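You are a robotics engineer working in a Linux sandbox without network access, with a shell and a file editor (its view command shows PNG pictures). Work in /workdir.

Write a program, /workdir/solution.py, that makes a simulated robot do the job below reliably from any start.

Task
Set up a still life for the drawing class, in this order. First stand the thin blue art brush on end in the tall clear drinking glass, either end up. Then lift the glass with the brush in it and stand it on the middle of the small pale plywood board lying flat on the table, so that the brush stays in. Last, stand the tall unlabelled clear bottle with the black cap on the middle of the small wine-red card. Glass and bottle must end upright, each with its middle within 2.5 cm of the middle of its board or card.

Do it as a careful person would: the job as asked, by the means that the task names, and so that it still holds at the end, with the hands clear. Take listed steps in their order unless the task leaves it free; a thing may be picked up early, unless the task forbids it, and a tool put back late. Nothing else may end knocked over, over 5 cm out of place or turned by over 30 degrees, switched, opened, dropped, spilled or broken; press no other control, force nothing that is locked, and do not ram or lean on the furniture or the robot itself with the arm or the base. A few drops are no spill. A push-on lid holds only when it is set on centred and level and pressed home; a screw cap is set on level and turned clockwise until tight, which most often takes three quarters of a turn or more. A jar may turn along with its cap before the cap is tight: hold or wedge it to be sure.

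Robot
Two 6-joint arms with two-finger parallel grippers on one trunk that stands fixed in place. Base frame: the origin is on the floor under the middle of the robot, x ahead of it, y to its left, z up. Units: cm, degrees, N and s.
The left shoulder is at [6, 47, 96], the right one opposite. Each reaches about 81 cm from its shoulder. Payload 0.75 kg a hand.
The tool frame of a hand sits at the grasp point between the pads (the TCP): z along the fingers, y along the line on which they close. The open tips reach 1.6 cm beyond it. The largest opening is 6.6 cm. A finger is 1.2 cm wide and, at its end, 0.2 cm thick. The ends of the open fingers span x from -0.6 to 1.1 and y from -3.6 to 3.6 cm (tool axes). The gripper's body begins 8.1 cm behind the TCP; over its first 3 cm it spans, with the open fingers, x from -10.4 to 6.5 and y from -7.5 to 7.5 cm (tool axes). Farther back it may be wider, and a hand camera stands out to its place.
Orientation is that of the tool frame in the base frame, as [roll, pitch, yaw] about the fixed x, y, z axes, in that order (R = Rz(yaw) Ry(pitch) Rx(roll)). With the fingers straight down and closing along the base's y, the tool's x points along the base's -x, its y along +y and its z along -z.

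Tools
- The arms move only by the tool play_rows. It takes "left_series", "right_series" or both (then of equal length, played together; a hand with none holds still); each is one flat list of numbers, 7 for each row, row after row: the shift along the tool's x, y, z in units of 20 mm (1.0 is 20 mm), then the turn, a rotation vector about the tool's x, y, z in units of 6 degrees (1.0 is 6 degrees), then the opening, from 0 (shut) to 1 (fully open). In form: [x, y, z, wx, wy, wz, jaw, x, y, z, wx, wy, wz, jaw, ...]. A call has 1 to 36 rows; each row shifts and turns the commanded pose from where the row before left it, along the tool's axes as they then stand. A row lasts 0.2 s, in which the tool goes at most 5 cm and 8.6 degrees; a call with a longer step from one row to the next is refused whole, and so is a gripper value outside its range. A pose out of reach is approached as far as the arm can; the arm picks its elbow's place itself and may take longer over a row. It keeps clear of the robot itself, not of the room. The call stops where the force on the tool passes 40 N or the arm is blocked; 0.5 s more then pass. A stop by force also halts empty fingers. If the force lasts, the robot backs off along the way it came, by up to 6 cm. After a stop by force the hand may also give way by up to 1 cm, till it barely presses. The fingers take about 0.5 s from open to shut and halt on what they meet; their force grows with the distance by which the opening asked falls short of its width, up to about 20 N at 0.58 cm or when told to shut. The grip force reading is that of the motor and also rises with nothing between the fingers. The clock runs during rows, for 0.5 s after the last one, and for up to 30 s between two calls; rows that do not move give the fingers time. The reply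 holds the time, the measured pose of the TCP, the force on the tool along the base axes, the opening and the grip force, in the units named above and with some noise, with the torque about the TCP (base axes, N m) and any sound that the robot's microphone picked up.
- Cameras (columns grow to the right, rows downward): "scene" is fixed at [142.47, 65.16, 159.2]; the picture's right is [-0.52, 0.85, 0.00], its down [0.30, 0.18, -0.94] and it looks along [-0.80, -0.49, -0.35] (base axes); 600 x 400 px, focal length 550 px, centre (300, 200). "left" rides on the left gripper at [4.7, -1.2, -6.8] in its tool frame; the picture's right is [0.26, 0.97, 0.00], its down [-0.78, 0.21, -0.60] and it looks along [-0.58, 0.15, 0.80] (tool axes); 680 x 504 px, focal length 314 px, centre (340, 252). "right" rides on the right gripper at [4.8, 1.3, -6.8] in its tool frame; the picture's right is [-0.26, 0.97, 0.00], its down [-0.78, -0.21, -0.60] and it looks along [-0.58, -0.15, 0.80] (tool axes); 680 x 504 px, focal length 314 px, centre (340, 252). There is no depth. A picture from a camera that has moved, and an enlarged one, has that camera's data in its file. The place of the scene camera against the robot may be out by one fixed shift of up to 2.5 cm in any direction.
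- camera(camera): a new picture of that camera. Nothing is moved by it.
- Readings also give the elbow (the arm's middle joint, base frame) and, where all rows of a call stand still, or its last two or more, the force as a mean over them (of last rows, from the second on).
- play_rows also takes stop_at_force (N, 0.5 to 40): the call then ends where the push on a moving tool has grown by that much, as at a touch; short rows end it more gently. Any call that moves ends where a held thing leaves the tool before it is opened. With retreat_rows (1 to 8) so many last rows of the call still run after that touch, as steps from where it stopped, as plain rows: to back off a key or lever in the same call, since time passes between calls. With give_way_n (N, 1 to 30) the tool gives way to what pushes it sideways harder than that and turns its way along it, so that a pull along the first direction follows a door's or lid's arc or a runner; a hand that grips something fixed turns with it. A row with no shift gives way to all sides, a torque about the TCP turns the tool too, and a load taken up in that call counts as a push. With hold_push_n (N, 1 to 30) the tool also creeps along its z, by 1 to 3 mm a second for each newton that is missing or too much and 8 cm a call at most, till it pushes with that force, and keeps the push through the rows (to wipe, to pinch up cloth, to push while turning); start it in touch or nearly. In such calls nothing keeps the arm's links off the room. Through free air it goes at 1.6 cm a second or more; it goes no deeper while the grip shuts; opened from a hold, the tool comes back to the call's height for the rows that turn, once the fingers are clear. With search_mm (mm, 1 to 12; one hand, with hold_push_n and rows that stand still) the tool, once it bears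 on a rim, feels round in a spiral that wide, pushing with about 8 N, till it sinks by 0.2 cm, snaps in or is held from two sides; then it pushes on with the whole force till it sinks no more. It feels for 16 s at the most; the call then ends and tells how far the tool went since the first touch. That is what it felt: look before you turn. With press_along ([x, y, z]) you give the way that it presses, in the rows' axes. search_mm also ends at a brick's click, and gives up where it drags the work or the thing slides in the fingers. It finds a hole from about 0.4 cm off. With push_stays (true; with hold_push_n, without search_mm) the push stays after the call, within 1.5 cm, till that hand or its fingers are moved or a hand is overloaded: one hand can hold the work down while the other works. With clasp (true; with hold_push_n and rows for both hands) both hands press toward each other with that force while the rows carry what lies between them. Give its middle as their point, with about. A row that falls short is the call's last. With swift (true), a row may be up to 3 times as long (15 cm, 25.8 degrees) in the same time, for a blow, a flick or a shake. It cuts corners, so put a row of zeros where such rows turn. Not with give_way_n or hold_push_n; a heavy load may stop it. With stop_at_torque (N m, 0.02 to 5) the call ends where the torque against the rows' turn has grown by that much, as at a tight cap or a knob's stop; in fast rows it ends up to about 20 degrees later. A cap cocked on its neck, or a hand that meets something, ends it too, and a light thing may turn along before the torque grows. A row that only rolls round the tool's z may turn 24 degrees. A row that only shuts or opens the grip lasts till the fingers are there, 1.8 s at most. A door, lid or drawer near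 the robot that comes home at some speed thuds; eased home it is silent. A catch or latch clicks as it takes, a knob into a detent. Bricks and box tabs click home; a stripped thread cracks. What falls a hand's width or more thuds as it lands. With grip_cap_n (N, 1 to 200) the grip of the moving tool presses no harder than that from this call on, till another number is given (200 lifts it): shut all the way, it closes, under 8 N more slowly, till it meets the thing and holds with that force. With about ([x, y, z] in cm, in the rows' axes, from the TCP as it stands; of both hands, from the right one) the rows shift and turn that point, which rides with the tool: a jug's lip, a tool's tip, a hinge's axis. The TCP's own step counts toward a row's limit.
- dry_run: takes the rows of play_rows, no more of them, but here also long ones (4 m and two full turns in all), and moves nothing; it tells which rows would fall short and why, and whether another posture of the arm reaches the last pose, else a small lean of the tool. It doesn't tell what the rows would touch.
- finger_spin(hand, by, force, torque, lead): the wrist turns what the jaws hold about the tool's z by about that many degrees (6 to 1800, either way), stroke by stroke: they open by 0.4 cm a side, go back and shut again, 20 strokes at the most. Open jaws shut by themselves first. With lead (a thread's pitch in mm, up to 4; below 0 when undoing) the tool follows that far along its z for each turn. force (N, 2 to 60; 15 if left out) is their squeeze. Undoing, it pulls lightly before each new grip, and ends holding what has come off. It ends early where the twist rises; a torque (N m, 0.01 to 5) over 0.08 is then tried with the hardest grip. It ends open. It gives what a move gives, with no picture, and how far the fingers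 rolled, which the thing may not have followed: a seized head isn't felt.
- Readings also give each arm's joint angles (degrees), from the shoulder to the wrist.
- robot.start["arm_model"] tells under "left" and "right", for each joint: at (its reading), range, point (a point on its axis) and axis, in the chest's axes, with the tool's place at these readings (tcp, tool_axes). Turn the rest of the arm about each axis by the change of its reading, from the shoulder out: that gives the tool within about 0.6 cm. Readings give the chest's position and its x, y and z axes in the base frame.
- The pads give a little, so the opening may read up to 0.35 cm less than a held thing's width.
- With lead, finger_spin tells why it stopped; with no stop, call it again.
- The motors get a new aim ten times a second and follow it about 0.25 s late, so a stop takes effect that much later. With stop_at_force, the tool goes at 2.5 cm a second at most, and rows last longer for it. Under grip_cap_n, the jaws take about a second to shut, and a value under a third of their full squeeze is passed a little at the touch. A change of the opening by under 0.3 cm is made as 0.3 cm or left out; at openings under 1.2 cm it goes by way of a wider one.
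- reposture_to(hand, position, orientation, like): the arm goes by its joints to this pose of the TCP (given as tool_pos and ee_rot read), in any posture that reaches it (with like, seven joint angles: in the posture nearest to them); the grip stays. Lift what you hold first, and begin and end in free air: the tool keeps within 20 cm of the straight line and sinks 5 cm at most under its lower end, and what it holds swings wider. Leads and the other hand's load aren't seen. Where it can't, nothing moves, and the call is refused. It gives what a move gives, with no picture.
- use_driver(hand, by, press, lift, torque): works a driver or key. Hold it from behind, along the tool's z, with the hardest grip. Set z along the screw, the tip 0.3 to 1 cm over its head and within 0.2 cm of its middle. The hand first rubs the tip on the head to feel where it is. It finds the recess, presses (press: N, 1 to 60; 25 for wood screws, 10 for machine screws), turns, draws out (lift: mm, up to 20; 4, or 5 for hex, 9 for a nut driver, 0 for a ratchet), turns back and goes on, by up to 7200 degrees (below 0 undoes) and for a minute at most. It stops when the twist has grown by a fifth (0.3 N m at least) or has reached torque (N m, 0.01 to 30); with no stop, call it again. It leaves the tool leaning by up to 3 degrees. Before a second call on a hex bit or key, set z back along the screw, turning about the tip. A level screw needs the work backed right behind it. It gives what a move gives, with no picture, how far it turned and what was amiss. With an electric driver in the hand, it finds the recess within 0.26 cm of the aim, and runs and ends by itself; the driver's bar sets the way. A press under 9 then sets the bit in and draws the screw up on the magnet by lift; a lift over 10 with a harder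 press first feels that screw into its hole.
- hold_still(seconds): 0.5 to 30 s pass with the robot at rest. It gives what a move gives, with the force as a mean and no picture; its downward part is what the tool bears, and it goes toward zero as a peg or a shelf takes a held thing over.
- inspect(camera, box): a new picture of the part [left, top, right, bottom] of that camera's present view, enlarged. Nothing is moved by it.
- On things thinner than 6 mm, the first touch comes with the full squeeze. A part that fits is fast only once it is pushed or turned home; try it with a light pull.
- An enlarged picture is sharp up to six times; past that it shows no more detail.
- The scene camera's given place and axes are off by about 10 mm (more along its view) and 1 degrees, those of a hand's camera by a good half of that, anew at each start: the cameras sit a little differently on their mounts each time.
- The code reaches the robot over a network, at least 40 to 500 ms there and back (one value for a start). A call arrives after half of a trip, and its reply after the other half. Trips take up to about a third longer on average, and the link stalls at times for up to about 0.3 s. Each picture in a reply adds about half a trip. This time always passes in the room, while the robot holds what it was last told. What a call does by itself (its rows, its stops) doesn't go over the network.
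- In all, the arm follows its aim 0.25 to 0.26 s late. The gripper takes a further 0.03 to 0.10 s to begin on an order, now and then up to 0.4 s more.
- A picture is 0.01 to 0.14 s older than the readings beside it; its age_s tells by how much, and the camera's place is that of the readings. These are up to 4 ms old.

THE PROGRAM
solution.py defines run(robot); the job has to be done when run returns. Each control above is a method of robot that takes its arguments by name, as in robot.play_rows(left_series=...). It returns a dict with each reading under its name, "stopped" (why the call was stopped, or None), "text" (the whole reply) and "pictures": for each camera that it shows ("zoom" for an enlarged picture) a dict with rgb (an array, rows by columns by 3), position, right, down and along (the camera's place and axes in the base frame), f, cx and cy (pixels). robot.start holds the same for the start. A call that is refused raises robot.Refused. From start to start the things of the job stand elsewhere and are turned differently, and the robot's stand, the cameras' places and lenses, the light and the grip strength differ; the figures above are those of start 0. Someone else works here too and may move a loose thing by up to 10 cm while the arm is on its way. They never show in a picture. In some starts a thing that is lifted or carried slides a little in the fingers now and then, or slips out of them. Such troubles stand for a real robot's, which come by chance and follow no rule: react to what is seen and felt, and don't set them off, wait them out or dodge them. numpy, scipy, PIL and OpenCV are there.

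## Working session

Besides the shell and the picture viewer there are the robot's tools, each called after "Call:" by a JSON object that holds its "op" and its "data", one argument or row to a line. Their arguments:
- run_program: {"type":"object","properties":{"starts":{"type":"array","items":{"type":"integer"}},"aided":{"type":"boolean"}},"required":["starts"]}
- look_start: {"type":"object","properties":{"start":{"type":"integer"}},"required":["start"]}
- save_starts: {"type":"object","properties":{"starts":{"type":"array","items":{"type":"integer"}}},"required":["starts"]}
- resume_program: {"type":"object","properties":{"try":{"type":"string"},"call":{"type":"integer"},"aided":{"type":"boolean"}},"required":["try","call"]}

Start 0 reads:
clock: 0.0
left_tool_pos: [29.99, 47.05, 115.76]
left_ee_rot: [-180.0, -0.5, 180.0]
left_ft_force: [-0.1, -0.1, -0.1]
left_torque: [-0.05, 0.02, 0.01]
left_grip_width: 6.59
left_finger_force: 0.1
left_joint angles: [-0.2, -19.3, 0.0, 91.0, 0.0, 108.9, -0.2]
left_elbow: [1.69, 47.0, 126.29]
right_tool_pos: [30.01, -47.0, 115.72]
right_ee_rot: [-180.0, -0.6, 179.8]
right_ft_force: [0.0, -0.8, 0.5]
right_torque: [0.03, -0.04, 0.01]
right_grip_width: 6.59
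right_finger_force: 0.1
right_joint angles: [0.0, -19.2, 0.0, 91.0, 0.0, 108.9, 0.2]
right_elbow: [1.69, -47.01, 126.29]
chest position: [0.0, 0.0, 95.98]
chest axes: [[1.0, 0.0, 0.0], [0.0, 1.0, 0.0], [0.0, 0.0, 1.0]]
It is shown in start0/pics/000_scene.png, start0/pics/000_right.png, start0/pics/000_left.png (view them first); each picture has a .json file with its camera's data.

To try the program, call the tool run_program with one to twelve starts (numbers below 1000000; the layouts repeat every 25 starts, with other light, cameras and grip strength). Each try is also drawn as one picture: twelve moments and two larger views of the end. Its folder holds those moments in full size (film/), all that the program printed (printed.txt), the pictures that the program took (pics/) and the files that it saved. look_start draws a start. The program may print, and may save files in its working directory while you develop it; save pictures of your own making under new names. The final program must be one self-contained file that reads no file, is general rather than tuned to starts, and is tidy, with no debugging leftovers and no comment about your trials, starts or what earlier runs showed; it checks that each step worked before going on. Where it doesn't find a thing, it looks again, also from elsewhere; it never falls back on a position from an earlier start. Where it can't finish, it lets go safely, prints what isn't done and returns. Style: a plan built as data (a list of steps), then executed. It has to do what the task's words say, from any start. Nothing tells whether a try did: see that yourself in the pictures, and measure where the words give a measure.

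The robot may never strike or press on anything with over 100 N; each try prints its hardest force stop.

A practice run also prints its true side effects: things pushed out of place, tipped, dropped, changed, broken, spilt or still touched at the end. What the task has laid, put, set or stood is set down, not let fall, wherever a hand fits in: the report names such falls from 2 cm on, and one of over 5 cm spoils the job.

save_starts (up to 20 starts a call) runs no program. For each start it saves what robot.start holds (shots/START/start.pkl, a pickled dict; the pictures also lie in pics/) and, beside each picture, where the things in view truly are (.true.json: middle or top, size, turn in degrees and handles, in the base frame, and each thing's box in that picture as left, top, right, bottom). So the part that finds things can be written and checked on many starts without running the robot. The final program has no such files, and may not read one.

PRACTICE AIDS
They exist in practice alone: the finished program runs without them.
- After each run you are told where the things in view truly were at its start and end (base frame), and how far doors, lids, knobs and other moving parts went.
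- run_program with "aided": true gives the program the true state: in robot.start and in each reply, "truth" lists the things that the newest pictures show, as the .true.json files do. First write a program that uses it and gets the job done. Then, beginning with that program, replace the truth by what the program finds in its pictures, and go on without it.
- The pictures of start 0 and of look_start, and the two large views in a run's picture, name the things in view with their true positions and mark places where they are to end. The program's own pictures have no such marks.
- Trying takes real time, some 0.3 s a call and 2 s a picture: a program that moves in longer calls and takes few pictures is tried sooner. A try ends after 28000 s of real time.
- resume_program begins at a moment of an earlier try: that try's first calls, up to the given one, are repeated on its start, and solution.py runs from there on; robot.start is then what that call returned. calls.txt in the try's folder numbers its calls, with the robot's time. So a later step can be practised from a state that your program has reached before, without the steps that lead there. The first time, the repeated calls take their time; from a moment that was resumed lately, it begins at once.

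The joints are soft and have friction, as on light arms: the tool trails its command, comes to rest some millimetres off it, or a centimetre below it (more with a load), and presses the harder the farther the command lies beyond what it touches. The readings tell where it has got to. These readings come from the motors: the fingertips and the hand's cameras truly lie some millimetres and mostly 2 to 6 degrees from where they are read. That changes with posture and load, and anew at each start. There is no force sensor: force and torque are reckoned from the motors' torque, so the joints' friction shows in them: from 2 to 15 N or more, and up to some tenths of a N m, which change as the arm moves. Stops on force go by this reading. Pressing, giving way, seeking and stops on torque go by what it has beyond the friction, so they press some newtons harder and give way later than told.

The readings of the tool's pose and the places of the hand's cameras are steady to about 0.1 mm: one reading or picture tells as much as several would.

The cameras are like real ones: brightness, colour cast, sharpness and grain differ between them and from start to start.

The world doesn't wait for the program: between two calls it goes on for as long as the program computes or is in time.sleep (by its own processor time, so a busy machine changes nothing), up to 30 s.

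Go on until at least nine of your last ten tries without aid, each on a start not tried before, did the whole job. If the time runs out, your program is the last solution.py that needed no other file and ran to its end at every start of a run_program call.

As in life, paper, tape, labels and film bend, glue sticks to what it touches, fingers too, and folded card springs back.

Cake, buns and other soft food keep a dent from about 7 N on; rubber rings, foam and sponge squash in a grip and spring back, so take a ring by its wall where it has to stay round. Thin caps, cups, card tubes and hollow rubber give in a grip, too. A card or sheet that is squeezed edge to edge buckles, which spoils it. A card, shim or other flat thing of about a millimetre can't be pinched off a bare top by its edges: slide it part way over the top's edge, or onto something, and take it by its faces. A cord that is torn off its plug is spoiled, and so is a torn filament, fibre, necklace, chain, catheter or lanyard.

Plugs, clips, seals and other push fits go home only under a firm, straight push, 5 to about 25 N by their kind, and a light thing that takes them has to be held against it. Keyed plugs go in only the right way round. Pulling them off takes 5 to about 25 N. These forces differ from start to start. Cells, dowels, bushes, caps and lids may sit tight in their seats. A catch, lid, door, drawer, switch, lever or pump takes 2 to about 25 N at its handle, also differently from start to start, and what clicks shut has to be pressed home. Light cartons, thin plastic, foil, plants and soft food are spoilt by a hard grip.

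```bash
cd /workdir && ls -laR . | head -50 && cat start0/pics/*.json && nproc && python3 -c "import numpy, scipy, cv2, PIL; print(numpy.__version__, scipy.__version__, cv2.__version__, PIL.__version__)"; python3 --version; pip list 2>/dev/null
```

```text
.:
total 16
drwxr-xr-x  4 agent agent 4096 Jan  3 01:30 .
drwxr-xr-x 22 root  root  4096 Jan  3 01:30 ..
drwxr-xr-x  2 agent agent 4096 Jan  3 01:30 pics
drwxr-xr-x  3 agent agent 4096 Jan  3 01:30 start0

./pics:
total 8
drwxr-xr-x 2 agent agent 4096 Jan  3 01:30 .
drwxr-xr-x 4 agent agent 4096 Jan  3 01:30 ..

./start0:
total 12
drwxr-xr-x 3 agent agent 4096 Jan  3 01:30 .
drwxr-xr-x 4 agent agent 4096 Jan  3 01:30 ..
drwxr-xr-x 2 agent agent 4096 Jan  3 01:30 pics

./start0/pics:
total 1424
drwxr-xr-x 2 agent agent   4096 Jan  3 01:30 .
drwxr-xr-x 3 agent agent   4096 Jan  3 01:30 ..
-rw-r--r-- 1 agent agent    195 Jan  1  1970 000_left.json
-rw-r--r-- 1 agent agent 501196 Jan  1  1970 000_left.png
-rw-r--r-- 1 agent agent    197 Jan  1  1970 000_right.json
-rw-r--r-- 1 agent agent 491422 Jan  1  1970 000_right.png
-rw-r--r-- 1 agent agent    195 Jan  1  1970 000_scene.json
-rw-r--r-- 1 agent agent 441216 Jan  1  1970 000_scene.png
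{"position": [25.28, 45.93, 122.58], "right": [-0.2562, 0.9666, 0.0024], "down": [0.7814, 0.2057, 0.5892], "along": [0.5691, 0.1529, -0.808], "f": 314.4, "cx": 340.0, "cy": 252.0, "age_s": 0.049}{"position": [25.29, -45.7, 122.7], "right": [0.2597, 0.9657, -0.0019], "down": [0.7813, -0.2089, 0.5882], "along": [0.5676, -0.1543, -0.8087], "f": 314.4, "cx": 340.0, "cy": 252.0, "age_s": 0.042}{"position": [142.47, 65.16, 159.2], "right": [-0.5189, 0.8548, 0.0], "down": [0.3008, 0.1826, -0.936], "along": [-0.8001, -0.4857, -0.3519], "f": 549.5, "cx": 300.0, "cy": 200.0, "age_s": 0.053}2
2.3.5 1.16.1 4.12.0 12.3.0
Python 3.13.15
```

View /workdir/start0/pics/000_scene.png

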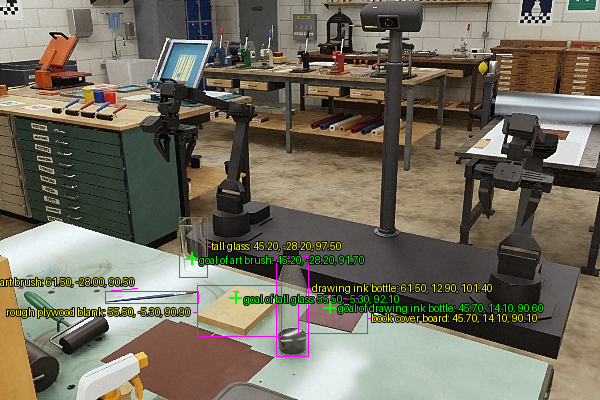

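View /workdir/start0/pics/000_right.png

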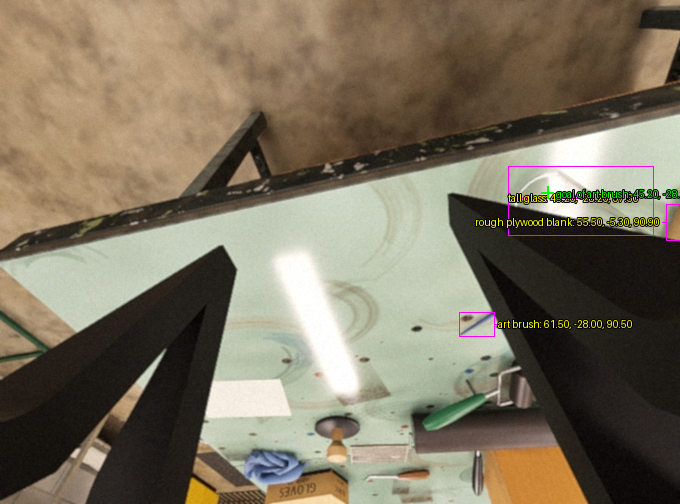

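View /workdir/start0/pics/000_left.png

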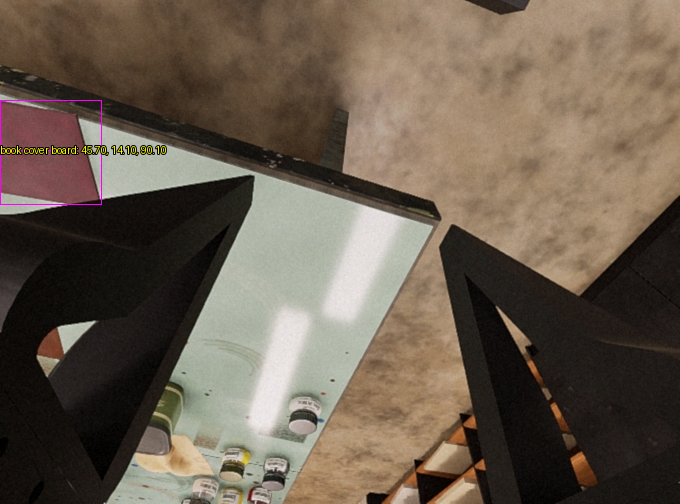

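Call:
{"op": "save_starts", "data": {
  "starts": [0,1,2,3,4,5,6,7,8,9,10,11,12]
}}

```text
shots/0: start.pkl, pics/000_scene.true.json, pics/000_right.true.json, pics/000_left.true.json
shots/1: start.pkl, pics/000_scene.true.json, pics/000_right.true.json, pics/000_left.true.json
shots/2: start.pkl, pics/000_scene.true.json, pics/000_right.true.json, pics/000_left.true.json
shots/3: start.pkl, pics/000_scene.true.json, pics/000_right.true.json, pics/000_left.true.json
shots/4: start.pkl, pics/000_scene.true.json, pics/000_right.true.json, pics/000_left.true.json
shots/5: start.pkl, pics/000_scene.true.json, pics/000_right.true.json, pics/000_left.true.json
shots/6: start.pkl, pics/000_scene.true.json, pics/000_right.true.json, pics/000_left.true.json
shots/7: start.pkl, pics/000_scene.true.json, pics/000_right.true.json, pics/000_left.true.json
shots/8: start.pkl, pics/000_scene.true.json, pics/000_right.true.json, pics/000_left.true.json
shots/9: start.pkl, pics/000_scene.true.json, pics/000_right.true.json, pics/000_left.true.json
shots/10: start.pkl, pics/000_scene.true.json, pics/000_right.true.json, pics/000_left.true.json
shots/11: start.pkl, pics/000_scene.true.json, pics/000_right.true.json, pics/000_left.true.json
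shots/12: start.pkl, pics/000_scene.true.json, pics/000_right.true.json, pics/000_left.true.json
```

```bash
cd /workdir && ls shots/0 shots/0/pics; cat shots/0/pics/000_scene.true.json; echo; python3 -c "
import pickle
s=pickle.load(open('shots/0/start.pkl','rb'))
for k,v in s.items():
    if k=='pictures':
        for c,p in v.items(): print(c,{a:(b if a!='rgb' else b.shape) for a,b in p.items()})
    else: print(k,':',v)
"
```

```text
shots/0:
pics
start.pkl

shots/0/pics:
000_left.json
000_left.png
000_left.true.json
000_right.json
000_right.png
000_right.true.json
000_scene.json
000_scene.png
000_scene.true.json
{"time_s": 0.0, "things": [{"name": "art brush", "centre": [61.5, -28.0, 90.5], "size": [22.5, 0.9, 1.0], "yaw": 131.0, "tilt": 0, "foot_top_z": [90.0, 91.0], "box": [105, 291, 198, 303]}, {"name": "tall glass", "centre": [45.2, -28.2, 97.5], "size": [6.4, 6.2, 15.0], "yaw": -54.0, "tilt": 0, "foot_top_z": [90.0, 105.0], "box": [179, 217, 207, 277]}, {"name": "rough plywood blank", "centre": [55.5, -5.3, 90.9], "size": [16.0, 13.0, 1.8], "yaw": 3.0, "tilt": 0, "foot_top_z": [90.0, 91.8], "box": [197, 285, 281, 336]}, {"name": "drawing ink bottle", "centre": [61.5, 12.9, 101.4], "size": [6.4, 6.4, 22.8], "yaw": -41.0, "tilt": 0, "foot_top_z": [90.0, 112.8], "box": [276, 256, 308, 356]}, {"name": "book cover board", "centre": [45.7, 14.1, 90.1], "size": [11.0, 13.0, 0.3], "yaw": -173.0, "tilt": 0, "foot_top_z": [90.0, 90.3], "box": [298, 298, 367, 333]}]}
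stopped : None
text : clock: 0.0
left_tool_pos: [29.99, 47.05, 115.76]
left_ee_rot: [-180.0, -0.5, 180.0]
left_ft_force: [-0.1, -0.1, -0.1]
left_torque: [-0.05, 0.02, 0.01]
left_grip_width: 6.59
left_finger_force: 0.1
left_joint angles: [-0.2, -19.3, 0.0, 91.0, 0.0, 108.9, -0.2]
left_elbow: [1.69, 47.0, 126.29]
right_tool_pos: [30.01, -47.0, 115.72]
right_ee_rot: [-180.0, -0.6, 179.8]
right_ft_force: [0.0, -0.8, 0.5]
right_torque: [0.03, -0.04, 0.01]
right_grip_width: 6.59
right_finger_force: 0.1
right_joint angles: [0.0, -19.2, 0.0, 91.0, 0.0, 108.9, 0.2]
right_elbow: [1.69, -47.01, 126.29]
chest position: [0.0, 0.0, 95.98]
chest axes: [[1.0, 0.0, 0.0], [0.0, 1.0, 0.0], [0.0, 0.0, 1.0]]
clock : 0.0
left_tool_pos : [29.99, 47.05, 115.76]
left_ee_rot : [-180.0, -0.5, 180.0]
left_ft_force : [-0.1, -0.1, -0.1]
left_torque : [-0.05, 0.02, 0.01]
left_grip_width : 6.59
left_finger_force : 0.1
left_joint angles : [-0.2, -19.3, 0.0, 91.0, 0.0, 108.9, -0.2]
left_elbow : [1.69, 47.0, 126.29]
right_tool_pos : [30.01, -47.0, 115.72]
right_ee_rot : [-180.0, -0.6, 179.8]
right_ft_force : [0.0, -0.8, 0.5]
right_torque : [0.03, -0.04, 0.01]
right_grip_width : 6.59
right_finger_force : 0.1
right_joint angles : [0.0, -19.2, 0.0, 91.0, 0.0, 108.9, 0.2]
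right_elbow : [1.69, -47.01, 126.29]
chest position : [0.0, 0.0, 95.98]
chest axes : [[1.0, 0.0, 0.0], [0.0, 1.0, 0.0], [0.0, 0.0, 1.0]]
scene {'position': array([142.47,  65.16, 159.2 ]), 'right': array([-0.5189,  0.8548,  0.    ]), 'down': array([ 0.3008,  0.1826, -0.936 ]), 'along': array([-0.8001, -0.4857, -0.3519]), 'f': 549.5, 'cx': 300.0, 'cy': 200.0, 'age_s': 0.053, 'rgb': (400, 600, 3)}
right {'position': array([ 25.29, -45.7 , 122.7 ]), 'right': array([ 0.2597,  0.9657, -0.0019]), 'down': array([ 0.7813, -0.2089,  0.5882]), 'along': array([ 0.5676, -0.1543, -0.8087]), 'f': 314.4, 'cx': 340.0, 'cy': 252.0, 'age_s': 0.042, 'rgb': (504, 680, 3)}
left {'position': array([ 25.28,  45.93, 122.58]), 'right': array([-0.2562,  0.9666,  0.0024]), 'down': array([0.7814, 0.2057, 0.5892]), 'along': array([ 0.5691,  0.1529, -0.808 ]), 'f': 314.4, 'cx': 340.0, 'cy': 252.0, 'age_s': 0.049, 'rgb': (504, 680, 3)}
arm_model : {'left': {'at': [-0.18, -19.32, 0.0, 90.98, 0.04, 108.89, -0.2], 'range': [[-175.0, 175.0], [-104.0, 70.0], [0.0, 0.0], [2.0, 178.0], [-175.0, 175.0], [-105.0, 126.0], [-175.0, 175.0]], 'point': [[6.0, 47.0, -4.81], [6.0, 47.0, 0.0], [6.0, 47.0, 0.0], [1.7, 46.99, 30.28], [20.68, 47.04, 36.57], [30.17, 47.07, 39.72], [30.07, 47.07, 29.24]], 'axis': [[0.0, 0.0, -1.0], [-0.0031, 1.0, 0.0], [0.0, 0.0, 0.0], [-0.0031, 1.0, 0.0], [-0.9492, -0.0029, -0.3145], [-0.0028, 1.0, -0.0007], [0.0097, 0.0007, 1.0]], 'slides': [False, False, False, False, False, False, False], 'tcp': [29.99, 47.06, 19.74], 'tool_axes': [[-1.0, -0.0001, 0.0089], [-0.0001, 1.0, -0.0007], [-0.0089, -0.0007, -1.0]]}, 'right': {'at': [-0.01, -19.25, 0.0, 90.97, 0.01, 108.89, 0.17], 'range': [[-175.0, 175.0], [-104.0, 70.0], [0.0, 0.0], [2.0, 178.0], [-175.0, 175.0], [-105.0, 126.0], [-175.0, 175.0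]], 'point': [[6.0, -47.0, -4.8], [6.0, -47.0, 0.0], [6.0, -47.0, 0.0], [1.73, -47.0, 30.29], [20.72, -47.0, 36.56], [30.22, -47.0, 39.69], [30.11, -47.0, 29.22]], 'axis': [[0.0, 0.0, 1.0], [0.0001, 1.0, 0.0], [0.0, 0.0, 0.0], [0.0001, 1.0, 0.0], [0.9495, -0.0001, 0.3136], [0.0001, 1.0, 0.0001], [-0.0107, 0.0001, -0.9999]], 'slides': [False, False, False, False, False, False, False], 'tcp': [30.01, -47.0, 19.72], 'tool_axes': [[-0.9999, 0.0039, 0.0099], [0.0039, 1.0, 0.0001], [-0.0099, 0.0001, -1.0]]}}
```

Call:
{"op": "save_starts", "data": {
  "starts": [13,14,15,16,17,18,19,20,21,22,23,24]
}}

```text
shots/13: start.pkl, pics/000_scene.true.json, pics/000_right.true.json, pics/000_left.true.json
shots/14: start.pkl, pics/000_scene.true.json, pics/000_right.true.json, pics/000_left.true.json
shots/15: start.pkl, pics/000_scene.true.json, pics/000_right.true.json, pics/000_left.true.json
shots/16: start.pkl, pics/000_scene.true.json, pics/000_right.true.json, pics/000_left.true.json
shots/17: start.pkl, pics/000_scene.true.json, pics/000_right.true.json, pics/000_left.true.json
shots/18: start.pkl, pics/000_scene.true.json, pics/000_right.true.json, pics/000_left.true.json
shots/19: start.pkl, pics/000_scene.true.json, pics/000_right.true.json, pics/000_left.true.json
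shots/20: start.pkl, pics/000_scene.true.json, pics/000_right.true.json, pics/000_left.true.json
shots/21: start.pkl, pics/000_scene.true.json, pics/000_right.true.json, pics/000_left.true.json
shots/22: start.pkl, pics/000_scene.true.json, pics/000_right.true.json, pics/000_left.true.json
shots/23: start.pkl, pics/000_scene.true.json, pics/000_right.true.json, pics/000_left.true.json
shots/24: start.pkl, pics/000_scene.true.json, pics/000_right.true.json, pics/000_left.true.json
```

```bash
cd /workdir && cat > summ.py <<'E'
import json,pickle,sys,os
for s in sorted(int(x) for x in os.listdir('shots')):
    t=json.load(open(f'shots/{s}/pics/000_scene.true.json'))
    st=pickle.load(open(f'shots/{s}/start.pkl','rb'))
    print(s, 'chest',st['chest position'], 'L',st['left_tool_pos'],'R',st['right_tool_pos'],'cam',st['pictures']['scene']['position'],st['pictures']['scene']['along'],st['pictures']['scene']['f'])
    for x in t['things']: print('    ',x['name'],x['centre'],x['size'],x['yaw'],x['foot_top_z'],x['box'])
E
python3 summ.py
```

```text
0 chest [0.0, 0.0, 95.98] L [29.99, 47.05, 115.76] R [30.01, -47.0, 115.72] cam [142.47  65.16 159.2 ] [-0.8001 -0.4857 -0.3519] 549.5
     art brush [61.5, -28.0, 90.5] [22.5, 0.9, 1.0] 131.0 [90.0, 91.0] [105, 291, 198, 303]
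     tall glass [45.2, -28.2, 97.5] [6.4, 6.2, 15.0] -54.0 [90.0, 105.0] [179, 217, 207, 277]
     rough plywood blank [55.5, -5.3, 90.9] [16.0, 13.0, 1.8] 3.0 [90.0, 91.8] [197, 285, 281, 336]
     drawing ink bottle [61.5, 12.9, 101.4] [6.4, 6.4, 22.8] -41.0 [90.0, 112.8] [276, 256, 308, 356]
     book cover board [45.7, 14.1, 90.1] [11.0, 13.0, 0.3] -173.0 [90.0, 90.3] [298, 298, 367, 333]
1 chest [-0.02, 0.0, 96.02] L [29.99, 47.01, 115.75] R [30.05, -47.04, 115.71] cam [ 72.96 -82.47 138.74] [-0.3797  0.8411 -0.3852] 416.8
     art brush [60.5, -25.5, 90.5] [22.5, 0.9, 1.0] -154.0 [90.0, 91.0] [296, 314, 427, 320]
     tall glass [44.5, -21.1, 97.5] [6.4, 6.2, 15.0] 18.0 [90.0, 105.0] [270, 206, 305, 292]
     rough plywood blank [54.8, 0.5, 90.9] [16.0, 13.0, 1.8] -9.0 [90.0, 91.8] [325, 219, 413, 267]
     drawing ink bottle [67.5, 33.1, 101.4] [6.4, 6.4, 22.8] 115.0 [90.0, 112.8] [431, 128, 462, 206]
     book cover board [44.8, 22.9, 90.1] [11.0, 13.0, 0.3] -2.0 [90.0, 90.3] [329, 191, 380, 214]
     lid [67.5, 33.1, 112.3] [3.2, 3.2, 1.6] 115.0 [111.5, 113.1] [448, 120, 461, 129]
2 chest [-0.01, -0.02, 96.01] L [29.98, 47.05, 115.74] R [30.02, -46.97, 115.76] cam [ 91.64  71.13 149.45] [-0.5961 -0.7082 -0.3785] 537.9
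     art brush [60.7, -25.2, 90.5] [22.5, 0.9, 1.0] -144.0 [90.0, 91.0] [89, 267, 150, 327]
     tall glass [43.6, -31.9, 97.5] [6.4, 6.2, 15.0] 156.0 [90.0, 105.0] [162, 194, 195, 265]
     rough plywood blank [48.1, -3.9, 90.9] [16.0, 13.0, 1.8] -18.0 [90.0, 91.8] [182, 287, 283, 348]
     drawing ink bottle [71.4, 13.3, 101.4] [6.4, 6.4, 22.8] 67.0 [90.0, 112.8] [124, 301, 179, 400]
     book cover board [45.8, 12.5, 90.1] [11.0, 13.0, 0.3] -72.0 [90.0, 90.3] [247, 327, 342, 390]
3 chest [0.0, 0.0, 95.99] L [30.05, 46.98, 115.75] R [30.05, -47.06, 115.79] cam [ 76.8   86.19 136.38] [-0.4228 -0.8677 -0.2615] 549.5
     art brush [61.4, -34.4, 90.5] [22.5, 0.9, 1.0] -150.0 [90.0, 91.0] [78, 242, 162, 274]
     tall glass [45.2, -25.3, 97.5] [6.4, 6.2, 15.0] 141.0 [90.0, 105.0] [188, 193, 218, 267]
     rough plywood blank [46.2, -4.4, 90.9] [16.0, 13.0, 1.8] 92.0 [90.0, 91.8] [184, 272, 279, 325]
     drawing ink bottle [63.5, 30.5, 101.4] [6.4, 6.4, 22.8] -49.0 [90.0, 112.8] [151, 273, 210, 400]
     book cover board [44.1, 14.0, 90.1] [11.0, 13.0, 0.3] 178.0 [90.0, 90.3] [234, 320, 327, 372]
     lid [63.5, 30.5, 112.3] [3.2, 3.2, 1.6] -49.0 [111.5, 113.1] [163, 254, 193, 278]
4 chest [-0.02, -0.01, 95.99] L [30.02, 47.03, 115.76] R [30.02, -46.97, 115.83] cam [ 93.19 -76.62 138.5 ] [-0.5859  0.7    -0.4084] 384.8
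     art brush [64.0, -30.1, 90.5] [22.5, 0.9, 1.0] 53.0 [90.0, 91.0] [271, 300, 390, 322]
     tall glass [55.5, -14.7, 97.5] [6.4, 6.2, 15.0] -132.0 [90.0, 105.0] [328, 193, 360, 268]
     rough plywood blank [53.5, 6.3, 90.9] [16.0, 13.0, 1.8] 67.0 [90.0, 91.8] [357, 204, 421, 242]
     drawing ink bottle [58.7, 34.3, 101.4] [6.4, 6.4, 22.8] 12.0 [90.0, 112.8] [429, 128, 458, 201]
     book cover board [46.5, 29.8, 90.1] [11.0, 13.0, 0.3] 3.0 [90.0, 90.3] [371, 181, 420, 203]
     lid [58.7, 34.3, 112.3] [3.2, 3.2, 1.6] 12.0 [111.5, 113.1] [445, 121, 458, 129]
5 chest [0.0, 0.01, 96.01] L [30.01, 46.99, 115.69] R [30.03, -47.02, 115.8] cam [119.28 -55.78 141.3 ] [-0.7817  0.475  -0.4041] 426.7
     art brush [66.3, -26.2, 90.5] [22.5, 0.9, 1.0] 129.0 [90.0, 91.0] [257, 274, 305, 357]
     tall glass [52.7, -10.8, 97.5] [6.4, 6.2, 15.0] 90.0 [90.0, 105.0] [300, 184, 331, 261]
     rough plywood blank [59.3, 2.6, 90.9] [16.0, 13.0, 1.8] 10.0 [90.0, 91.8] [336, 222, 431, 276]
     drawing ink bottle [69.3, 20.7, 101.4] [6.4, 6.4, 22.8] -164.0 [90.0, 112.8] [459, 155, 502, 254]
     book cover board [53.9, 21.0, 90.1] [11.0, 13.0, 0.3] 104.0 [90.0, 90.3] [389, 206, 457, 237]
6 chest [-0.0, -0.0, 96.01] L [30.03, 47.02, 115.75] R [30.01, -47.03, 115.72] cam [ 64.41  82.15 146.  ] [-0.3238 -0.8706 -0.3705] 526.7
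     art brush [59.8, -24.8, 90.5] [22.5, 0.9, 1.0] -133.0 [90.0, 91.0] [113, 245, 180, 294]
     tall glass [46.0, -25.1, 97.5] [6.4, 6.2, 15.0] -56.0 [90.0, 105.0] [194, 191, 226, 265]
     rough plywood blank [52.5, -2.6, 90.9] [16.0, 13.0, 1.8] 31.0 [90.0, 91.8] [143, 286, 257, 354]
     drawing ink bottle [54.1, 23.1, 101.4] [6.4, 6.4, 22.8] -84.0 [90.0, 112.8] [194, 287, 246, 400]
     book cover board [47.0, 13.2, 90.1] [11.0, 13.0, 0.3] -90.0 [90.0, 90.3] [208, 336, 303, 393]
     lid [54.1, 23.1, 112.3] [3.2, 3.2, 1.6] -84.0 [111.5, 113.1] [202, 269, 229, 293]
7 chest [-0.01, -0.01, 96.0] L [30.0, 47.05, 115.79] R [30.02, -47.01, 115.71] cam [ 76.83  81.8  145.64] [-0.4228 -0.8244 -0.3763] 515.3
     art brush [60.5, -37.8, 90.5] [22.5, 0.9, 1.0] -7.0 [90.0, 91.0] [94, 224, 190, 237]
     tall glass [48.7, -19.4, 97.5] [6.4, 6.2, 15.0] -25.0 [90.0, 105.0] [193, 186, 227, 259]
     rough plywood blank [51.0, -4.9, 90.9] [16.0, 13.0, 1.8] -180.0 [90.0, 91.8] [176, 256, 274, 314]
     drawing ink bottle [69.4, 12.2, 101.4] [6.4, 6.4, 22.8] 23.0 [90.0, 112.8] [113, 244, 168, 379]
     book cover board [46.8, 20.9, 90.1] [11.0, 13.0, 0.3] -84.0 [90.0, 90.3] [250, 325, 354, 392]
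8 chest [-0.01, -0.01, 96.0] L [30.01, 47.05, 115.73] R [30.04, -47.05, 115.77] cam [ 98.79  75.64 143.09] [-0.6162 -0.7178 -0.3241] 543.8
     art brush [64.8, -34.1, 90.5] [22.5, 0.9, 1.0] 73.0 [90.0, 91.0] [96, 259, 104, 300]
     tall glass [54.9, -26.7, 97.5] [6.4, 6.2, 15.0] -83.0 [90.0, 105.0] [134, 207, 171, 283]
     rough plywood blank [63.0, -8.5, 90.9] [16.0, 13.0, 1.8] 85.0 [90.0, 91.8] [111, 288, 212, 354]
     drawing ink bottle [65.0, 28.7, 101.4] [6.4, 6.4, 22.8] 42.0 [90.0, 112.8] [244, 292, 297, 400]
     book cover board [49.7, 17.5, 90.1] [11.0, 13.0, 0.3] -168.0 [90.0, 90.3] [255, 327, 358, 387]
     lid [65.0, 28.7, 112.3] [3.2, 3.2, 1.6] 42.0 [111.5, 113.1] [253, 274, 280, 297]
9 chest [0.0, -0.0, 96.01] L [30.02, 47.01, 115.71] R [30.06, -47.02, 115.75] cam [ 101.12 -114.25  152.01] [-0.4829  0.7844 -0.3894] 549.5
     art brush [52.0, -40.6, 90.5] [22.5, 0.9, 1.0] 115.0 [90.0, 91.0] [264, 276, 285, 347]
     tall glass [47.5, -22.0, 97.5] [6.4, 6.2, 15.0] -99.0 [90.0, 105.0] [293, 195, 324, 270]
     rough plywood blank [50.4, -8.6, 90.9] [16.0, 13.0, 1.8] -15.0 [90.0, 91.8] [321, 218, 390, 265]
     drawing ink bottle [55.0, 24.6, 101.4] [6.4, 6.4, 22.8] -95.0 [90.0, 112.8] [404, 129, 433, 206]
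     book cover board [54.1, 10.7, 90.1] [11.0, 13.0, 0.3] 35.0 [90.0, 90.3] [368, 208, 419, 230]
     lid [55.0, 24.6, 112.3] [3.2, 3.2, 1.6] -95.0 [111.5, 113.1] [418, 121, 431, 130]
10 chest [-0.01, 0.0, 95.98] L [29.99, 46.99, 115.71] R [30.01, -47.06, 115.8] cam [116.13 -41.86 139.33] [-0.8484  0.3991 -0.3477] 475.6
     art brush [50.1, -19.0, 90.5] [22.5, 0.9, 1.0] 32.0 [90.0, 91.0] [216, 300, 323, 340]
     tall glass [42.6, -5.2, 97.5] [6.4, 6.2, 15.0] -11.0 [90.0, 105.0] [301, 206, 335, 290]
     rough plywood blank [46.3, 12.0, 90.9] [16.0, 13.0, 1.8] 11.0 [90.0, 91.8] [351, 242, 454, 299]
     drawing ink bottle [60.7, 32.8, 101.4] [6.4, 6.4, 22.8] -63.0 [90.0, 112.8] [514, 177, 564, 289]
     book cover board [47.2, 32.3, 90.1] [11.0, 13.0, 0.3] -16.0 [90.0, 90.3] [440, 240, 520, 268]
     lid [60.7, 32.8, 112.3] [3.2, 3.2, 1.6] -63.0 [111.5, 113.1] [542, 167, 563, 180]
11 chest [0.0, -0.01, 96.0] L [30.04, 46.94, 115.74] R [30.0, -46.98, 115.77] cam [121.84 -51.78 129.68] [-0.8279  0.4981 -0.2578] 443.5
     art brush [58.3, -31.4, 90.5] [22.5, 0.9, 1.0] -20.0 [90.0, 91.0] [198, 298, 205, 371]
     tall glass [49.9, -11.7, 97.5] [6.4, 6.2, 15.0] 81.0 [90.0, 105.0] [266, 208, 300, 291]
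     rough plywood blank [51.1, 7.0, 90.9] [16.0, 13.0, 1.8] 141.0 [90.0, 91.8] [329, 246, 395, 284]
     drawing ink bottle [71.8, 30.6, 101.4] [6.4, 6.4, 22.8] -32.0 [90.0, 112.8] [499, 175, 542, 283]
     book cover board [44.6, 24.9, 90.1] [11.0, 13.0, 0.3] -2.0 [90.0, 90.3] [368, 232, 437, 255]
12 chest [-0.0, -0.0, 96.02] L [30.03, 47.01, 115.75] R [30.03, -47.01, 115.77] cam [118.94  54.53 145.15] [-0.7899 -0.5041 -0.3493] 509.2
     art brush [61.6, -37.4, 90.5] [22.5, 0.9, 1.0] 89.0 [90.0, 91.0] [69, 261, 134, 286]
     tall glass [51.8, -29.8, 97.5] [6.4, 6.2, 15.0] 46.0 [90.0, 105.0] [135, 199, 172, 271]
     rough plywood blank [57.7, -10.7, 90.9] [16.0, 13.0, 1.8] 162.0 [90.0, 91.8] [150, 269, 254, 330]
     drawing ink bottle [59.6, 8.3, 101.4] [6.4, 6.4, 22.8] -27.0 [90.0, 112.8] [253, 224, 292, 345]
     book cover board [49.7, 22.7, 90.1] [11.0, 13.0, 0.3] -60.0 [90.0, 90.3] [341, 310, 409, 355]
13 chest [0.0, -0.0, 96.0] L [29.99, 47.07, 115.71] R [30.0, -47.02, 115.72] cam [125.28 -38.11 130.95] [-0.8998  0.3492 -0.2615] 446.9
     art brush [58.8, -25.9, 90.5] [22.5, 0.9, 1.0] -142.0 [90.0, 91.0] [168, 302, 273, 343]
     tall glass [59.0, -7.5, 97.5] [6.4, 6.2, 15.0] 174.0 [90.0, 105.0] [302, 220, 339, 312]
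     rough plywood blank [50.3, 7.7, 90.9] [16.0, 13.0, 1.8] 98.0 [90.0, 91.8] [336, 248, 419, 294]
     drawing ink bottle [60.6, 33.6, 101.4] [6.4, 6.4, 22.8] 157.0 [90.0, 112.8] [484, 174, 527, 279]
     book cover board [47.1, 28.6, 90.1] [11.0, 13.0, 0.3] -163.0 [90.0, 90.3] [403, 240, 476, 268]
     lid [60.6, 33.6, 112.3] [3.2, 3.2, 1.6] 156.0 [111.5, 113.1] [506, 164, 524, 175]
14 chest [0.01, 0.0, 95.99] L [30.08, 47.09, 115.72] R [30.02, -46.95, 115.74] cam [102.74  74.64 133.29] [-0.6513 -0.7189 -0.2428] 512.9
     art brush [62.1, -34.4, 90.5] [22.5, 0.9, 1.0] 21.0 [90.0, 91.0] [54, 256, 109, 279]
     tall glass [60.3, -24.4, 97.5] [6.4, 6.2, 15.0] 91.0 [90.0, 105.0] [103, 201, 141, 279]
     rough plywood blank [51.8, -10.1, 90.9] [16.0, 13.0, 1.8] 89.0 [90.0, 91.8] [149, 257, 248, 305]
     drawing ink bottle [71.5, 16.1, 101.4] [6.4, 6.4, 22.8] 60.0 [90.0, 112.8] [147, 231, 201, 390]
     book cover board [53.6, 21.3, 90.1] [11.0, 13.0, 0.3] -41.0 [90.0, 90.3] [261, 325, 338, 371]
15 chest [0.0, -0.0, 96.02] L [30.01, 47.03, 115.8] R [30.05, -46.97, 115.8] cam [116.82 -55.58 144.65] [-0.7506  0.5231 -0.4036] 476.6
     art brush [56.9, -21.4, 90.5] [22.5, 0.9, 1.0] 59.0 [90.0, 91.0] [195, 304, 322, 315]
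     tall glass [55.6, -5.3, 97.5] [6.4, 6.2, 15.0] -77.0 [90.0, 105.0] [310, 202, 344, 286]
     rough plywood blank [59.0, 8.8, 90.9] [16.0, 13.0, 1.8] -96.0 [90.0, 91.8] [342, 233, 441, 289]
     drawing ink bottle [69.5, 37.2, 101.4] [6.4, 6.4, 22.8] -51.0 [90.0, 112.8] [498, 150, 542, 248]
     book cover board [50.8, 27.4, 90.1] [11.0, 13.0, 0.3] 163.0 [90.0, 90.3] [384, 209, 456, 238]
     lid [69.5, 37.2, 112.3] [3.2, 3.2, 1.6] -51.0 [111.5, 113.1] [524, 140, 543, 153]
16 chest [-0.02, 0.0, 96.01] L [30.03, 46.96, 115.76] R [30.02, -46.98, 115.68] cam [153.53  60.37 153.04] [-0.8433 -0.4452 -0.3011] 549.5
     art brush [56.6, -42.1, 90.5] [22.5, 0.9, 1.0] 97.0 [90.0, 91.0] [102, 266, 172, 279]
     tall glass [46.3, -26.8, 97.5] [6.4, 6.2, 15.0] -129.0 [90.0, 105.0] [191, 214, 217, 276]
     rough plywood blank [54.6, -6.0, 90.9] [16.0, 13.0, 1.8] -114.0 [90.0, 91.8] [213, 277, 295, 323]
     drawing ink bottle [51.5, 24.4, 101.4] [6.4, 6.4, 22.8] 140.0 [90.0, 112.8] [364, 236, 397, 334]
     book cover board [47.0, 10.7, 90.1] [11.0, 13.0, 0.3] -90.0 [90.0, 90.3] [297, 288, 363, 322]
     lid [51.5, 24.4, 112.3] [3.2, 3.2, 1.6] 140.0 [111.5, 113.1] [375, 225, 391, 238]
17 chest [-0.01, 0.01, 96.01] L [30.04, 47.04, 115.74] R [30.0, -46.95, 115.77] cam [ 78.73 -79.93 130.25] [-0.498   0.8235 -0.2717] 412.6
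     art brush [55.9, -23.1, 90.5] [22.5, 0.9, 1.0] -82.0 [90.0, 91.0] [339, 298, 378, 372]
     tall glass [43.3, -22.7, 97.5] [6.4, 6.2, 15.0] 109.0 [90.0, 105.0] [277, 223, 315, 318]
     rough plywood blank [54.9, 6.1, 90.9] [16.0, 13.0, 1.8] 22.0 [90.0, 91.8] [373, 245, 453, 282]
     drawing ink bottle [61.2, 27.7, 101.4] [6.4, 6.4, 22.8] 159.0 [90.0, 112.8] [446, 158, 479, 245]
     book cover board [45.7, 28.2, 90.1] [11.0, 13.0, 0.3] -105.0 [90.0, 90.3] [370, 219, 432, 240]
     lid [61.2, 27.7, 112.3] [3.2, 3.2, 1.6] 159.0 [111.5, 113.1] [461, 150, 476, 158]
18 chest [0.0, -0.0, 95.99] L [29.99, 46.99, 115.75] R [30.01, -46.98, 115.73] cam [ 96.51 -68.36 143.4 ] [-0.6398  0.6534 -0.4048] 473.7
     art brush [59.8, -13.9, 90.5] [22.5, 0.9, 1.0] -83.0 [90.0, 91.0] [335, 295, 404, 362]
     tall glass [50.7, -12.7, 97.5] [6.4, 6.2, 15.0] 30.0 [90.0, 105.0] [320, 220, 359, 311]
     rough plywood blank [57.2, 6.1, 90.9] [16.0, 13.0, 1.8] -2.0 [90.0, 91.8] [372, 242, 479, 306]
     drawing ink bottle [58.1, 41.7, 101.4] [6.4, 6.4, 22.8] -13.0 [90.0, 112.8] [492, 136, 531, 226]
     book cover board [45.9, 35.4, 90.1] [11.0, 13.0, 0.3] 144.0 [90.0, 90.3] [415, 202, 482, 224]
     lid [58.1, 41.7, 112.3] [3.2, 3.2, 1.6] -13.0 [111.5, 113.1] [515, 127, 531, 138]
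19 chest [0.0, -0.0, 95.99] L [29.98, 46.99, 115.7] R [30.01, -46.99, 115.79] cam [ 96.55  81.72 139.31] [-0.5754 -0.7783 -0.2512] 547.1
     art brush [63.6, -42.3, 90.5] [22.5, 0.9, 1.0] 132.0 [90.0, 91.0] [61, 274, 150, 281]
     tall glass [44.5, -35.4, 97.5] [6.4, 6.2, 15.0] -164.0 [90.0, 105.0] [177, 207, 207, 275]
     rough plywood blank [55.9, -10.3, 90.9] [16.0, 13.0, 1.8] -173.0 [90.0, 91.8] [141, 292, 249, 347]
     drawing ink bottle [49.9, 18.5, 101.4] [6.4, 6.4, 22.8] 167.0 [90.0, 112.8] [289, 250, 331, 388]
     book cover board [45.3, 5.5, 90.1] [11.0, 13.0, 0.3] -172.0 [90.0, 90.3] [241, 316, 334, 362]
     lid [49.9, 18.5, 112.3] [3.2, 3.2, 1.6] 167.0 [111.5, 113.1] [299, 235, 321, 252]
20 chest [-0.01, -0.01, 95.99] L [30.02, 46.97, 115.73] R [30.06, -46.96, 115.79] cam [100.83 -68.95 136.49] [-0.6945  0.6128 -0.377 ] 391.7
     art brush [61.5, -28.9, 90.5] [22.5, 0.9, 1.0] -129.0 [90.0, 91.0] [260, 314, 390, 320]
     tall glass [44.7, -23.2, 97.5] [6.4, 6.2, 15.0] 146.0 [90.0, 105.0] [271, 196, 303, 276]
     rough plywood blank [56.0, -6.4, 90.9] [16.0, 13.0, 1.8] 9.0 [90.0, 91.8] [333, 233, 428, 287]
     drawing ink bottle [62.0, 11.6, 101.4] [6.4, 6.4, 22.8] -122.0 [90.0, 112.8] [433, 156, 472, 250]
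     book cover board [45.9, 12.1, 90.1] [11.0, 13.0, 0.3] 28.0 [90.0, 90.3] [366, 210, 415, 236]
21 chest [-0.01, 0.0, 96.0] L [30.0, 47.04, 115.72] R [30.0, -47.01, 115.73] cam [ 88.18 -84.34 127.31] [-0.5697  0.7785 -0.2633] 380.8
     art brush [63.4, -38.2, 90.5] [22.5, 0.9, 1.0] 174.0 [90.0, 91.0] [296, 303, 415, 367]
     tall glass [49.2, -25.1, 97.5] [6.4, 6.2, 15.0] 142.0 [90.0, 105.0] [304, 202, 337, 283]
     rough plywood blank [47.6, -7.8, 90.9] [16.0, 13.0, 1.8] -60.0 [90.0, 91.8] [334, 228, 383, 263]
     drawing ink bottle [56.7, 19.4, 101.4] [6.4, 6.4, 22.8] -67.0 [90.0, 112.8] [415, 149, 444, 228]
     book cover board [47.0, 8.4, 90.1] [11.0, 13.0, 0.3] -90.0 [90.0, 90.3] [349, 218, 409, 239]
     lid [56.7, 19.4, 112.3] [3.2, 3.2, 1.6] -67.0 [111.5, 113.1] [428, 142, 441, 150]
22 chest [0.01, -0.01, 96.01] L [30.02, 47.01, 115.73] R [30.01, -47.03, 115.75] cam [ 41.98 -87.42 148.09] [ 0.1298  0.8689 -0.4777] 449.3
     art brush [61.2, -36.0, 90.5] [22.5, 0.9, 1.0] 152.0 [90.0, 91.0] [310, 332, 447, 370]
     tall glass [56.6, -16.5, 97.5] [6.4, 6.2, 15.0] -95.0 [90.0, 105.0] [308, 208, 343, 290]
     rough plywood blank [58.5, 3.7, 90.9] [16.0, 13.0, 1.8] 82.0 [90.0, 91.8] [287, 205, 345, 246]
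     drawing ink bottle [65.7, 33.6, 101.4] [6.4, 6.4, 22.8] 79.0 [90.0, 112.8] [309, 104, 332, 178]
     book cover board [49.9, 24.5, 90.1] [11.0, 13.0, 0.3] 77.0 [90.0, 90.3] [244, 181, 295, 201]
     lid [65.7, 33.6, 112.3] [3.2, 3.2, 1.6] 79.0 [111.5, 113.1] [316, 96, 327, 105]
23 chest [-0.0, 0.02, 96.0] L [30.03, 47.03, 115.77] R [30.02, -47.06, 115.78] cam [ 88.3  -77.52 129.3 ] [-0.6004  0.7572 -0.2572] 409.8
     art brush [48.4, -31.8, 90.5] [22.5, 0.9, 1.0] 27.0 [90.0, 91.0] [217, 322, 350, 335]
     tall glass [58.1, -18.2, 97.5] [6.4, 6.2, 15.0] -149.0 [90.0, 105.0] [356, 228, 396, 323]
     rough plywood blank [56.1, -2.2, 90.9] [16.0, 13.0, 1.8] -163.0 [90.0, 91.8] [392, 259, 444, 300]
     drawing ink bottle [55.2, 33.5, 101.4] [6.4, 6.4, 22.8] -75.0 [90.0, 112.8] [442, 156, 471, 236]
     book cover board [48.6, 18.7, 90.1] [11.0, 13.0, 0.3] -61.0 [90.0, 90.3] [395, 235, 438, 252]
     lid [55.2, 33.5, 112.3] [3.2, 3.2, 1.6] -75.0 [111.5, 113.1] [454, 149, 468, 157]
24 chest [-0.01, 0.01, 95.98] L [30.01, 47.06, 115.73] R [30.01, -47.02, 115.76] cam [109.   -68.43 139.94] [-0.7385  0.5373 -0.4072] 408.8
     art brush [59.9, -37.5, 90.5] [22.5, 0.9, 1.0] -131.0 [90.0, 91.0] [210, 309, 335, 319]
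     tall glass [43.2, -38.0, 97.5] [6.4, 6.2, 15.0] -26.0 [90.0, 105.0] [203, 203, 240, 283]
     rough plywood blank [55.0, -7.6, 90.9] [16.0, 13.0, 1.8] -173.0 [90.0, 91.8] [325, 224, 416, 278]
     drawing ink bottle [48.9, 18.2, 101.4] [6.4, 6.4, 22.8] -60.0 [90.0, 112.8] [408, 136, 439, 217]
     book cover board [47.0, 7.9, 90.1] [11.0, 13.0, 0.3] -90.0 [90.0, 90.3] [357, 206, 422, 236]
     lid [48.9, 18.2, 112.3] [3.2, 3.2, 1.6] -60.0 [111.5, 113.1] [423, 128, 437, 137]
```

```bash
cd /workdir && mkdir -p v && cat > mont.py <<'E'
import sys,pickle,numpy as np
from PIL import Image,ImageDraw
def mont(ims,cols,out,labels=None):
    w=max(i.width for i in ims);h=max(i.height for i in ims)
    rows=(len(ims)+cols-1)//cols
    M=Image.new('RGB',(w*cols,h*rows))
    for k,i in enumerate(ims):
        i=i.copy()
        if labels: ImageDraw.Draw(i).text((3,3),str(labels[k]),fill=(255,255,0))
        M.paste(i,((k%cols)*w,(k//cols)*h))
    M.save(out)
if __name__=='__main__':
    for n,rng in enumerate([range(0,9),range(9,18),range(18,25)]):
        ims=[Image.fromarray(pickle.load(open(f'shots/{s}/start.pkl','rb'))['pictures']['scene']['rgb']) for s in rng]
        mont(ims,3,f'v/scenes{n}.png',list(rng))
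E
python3 mont.py
```

```text
(no output)
```

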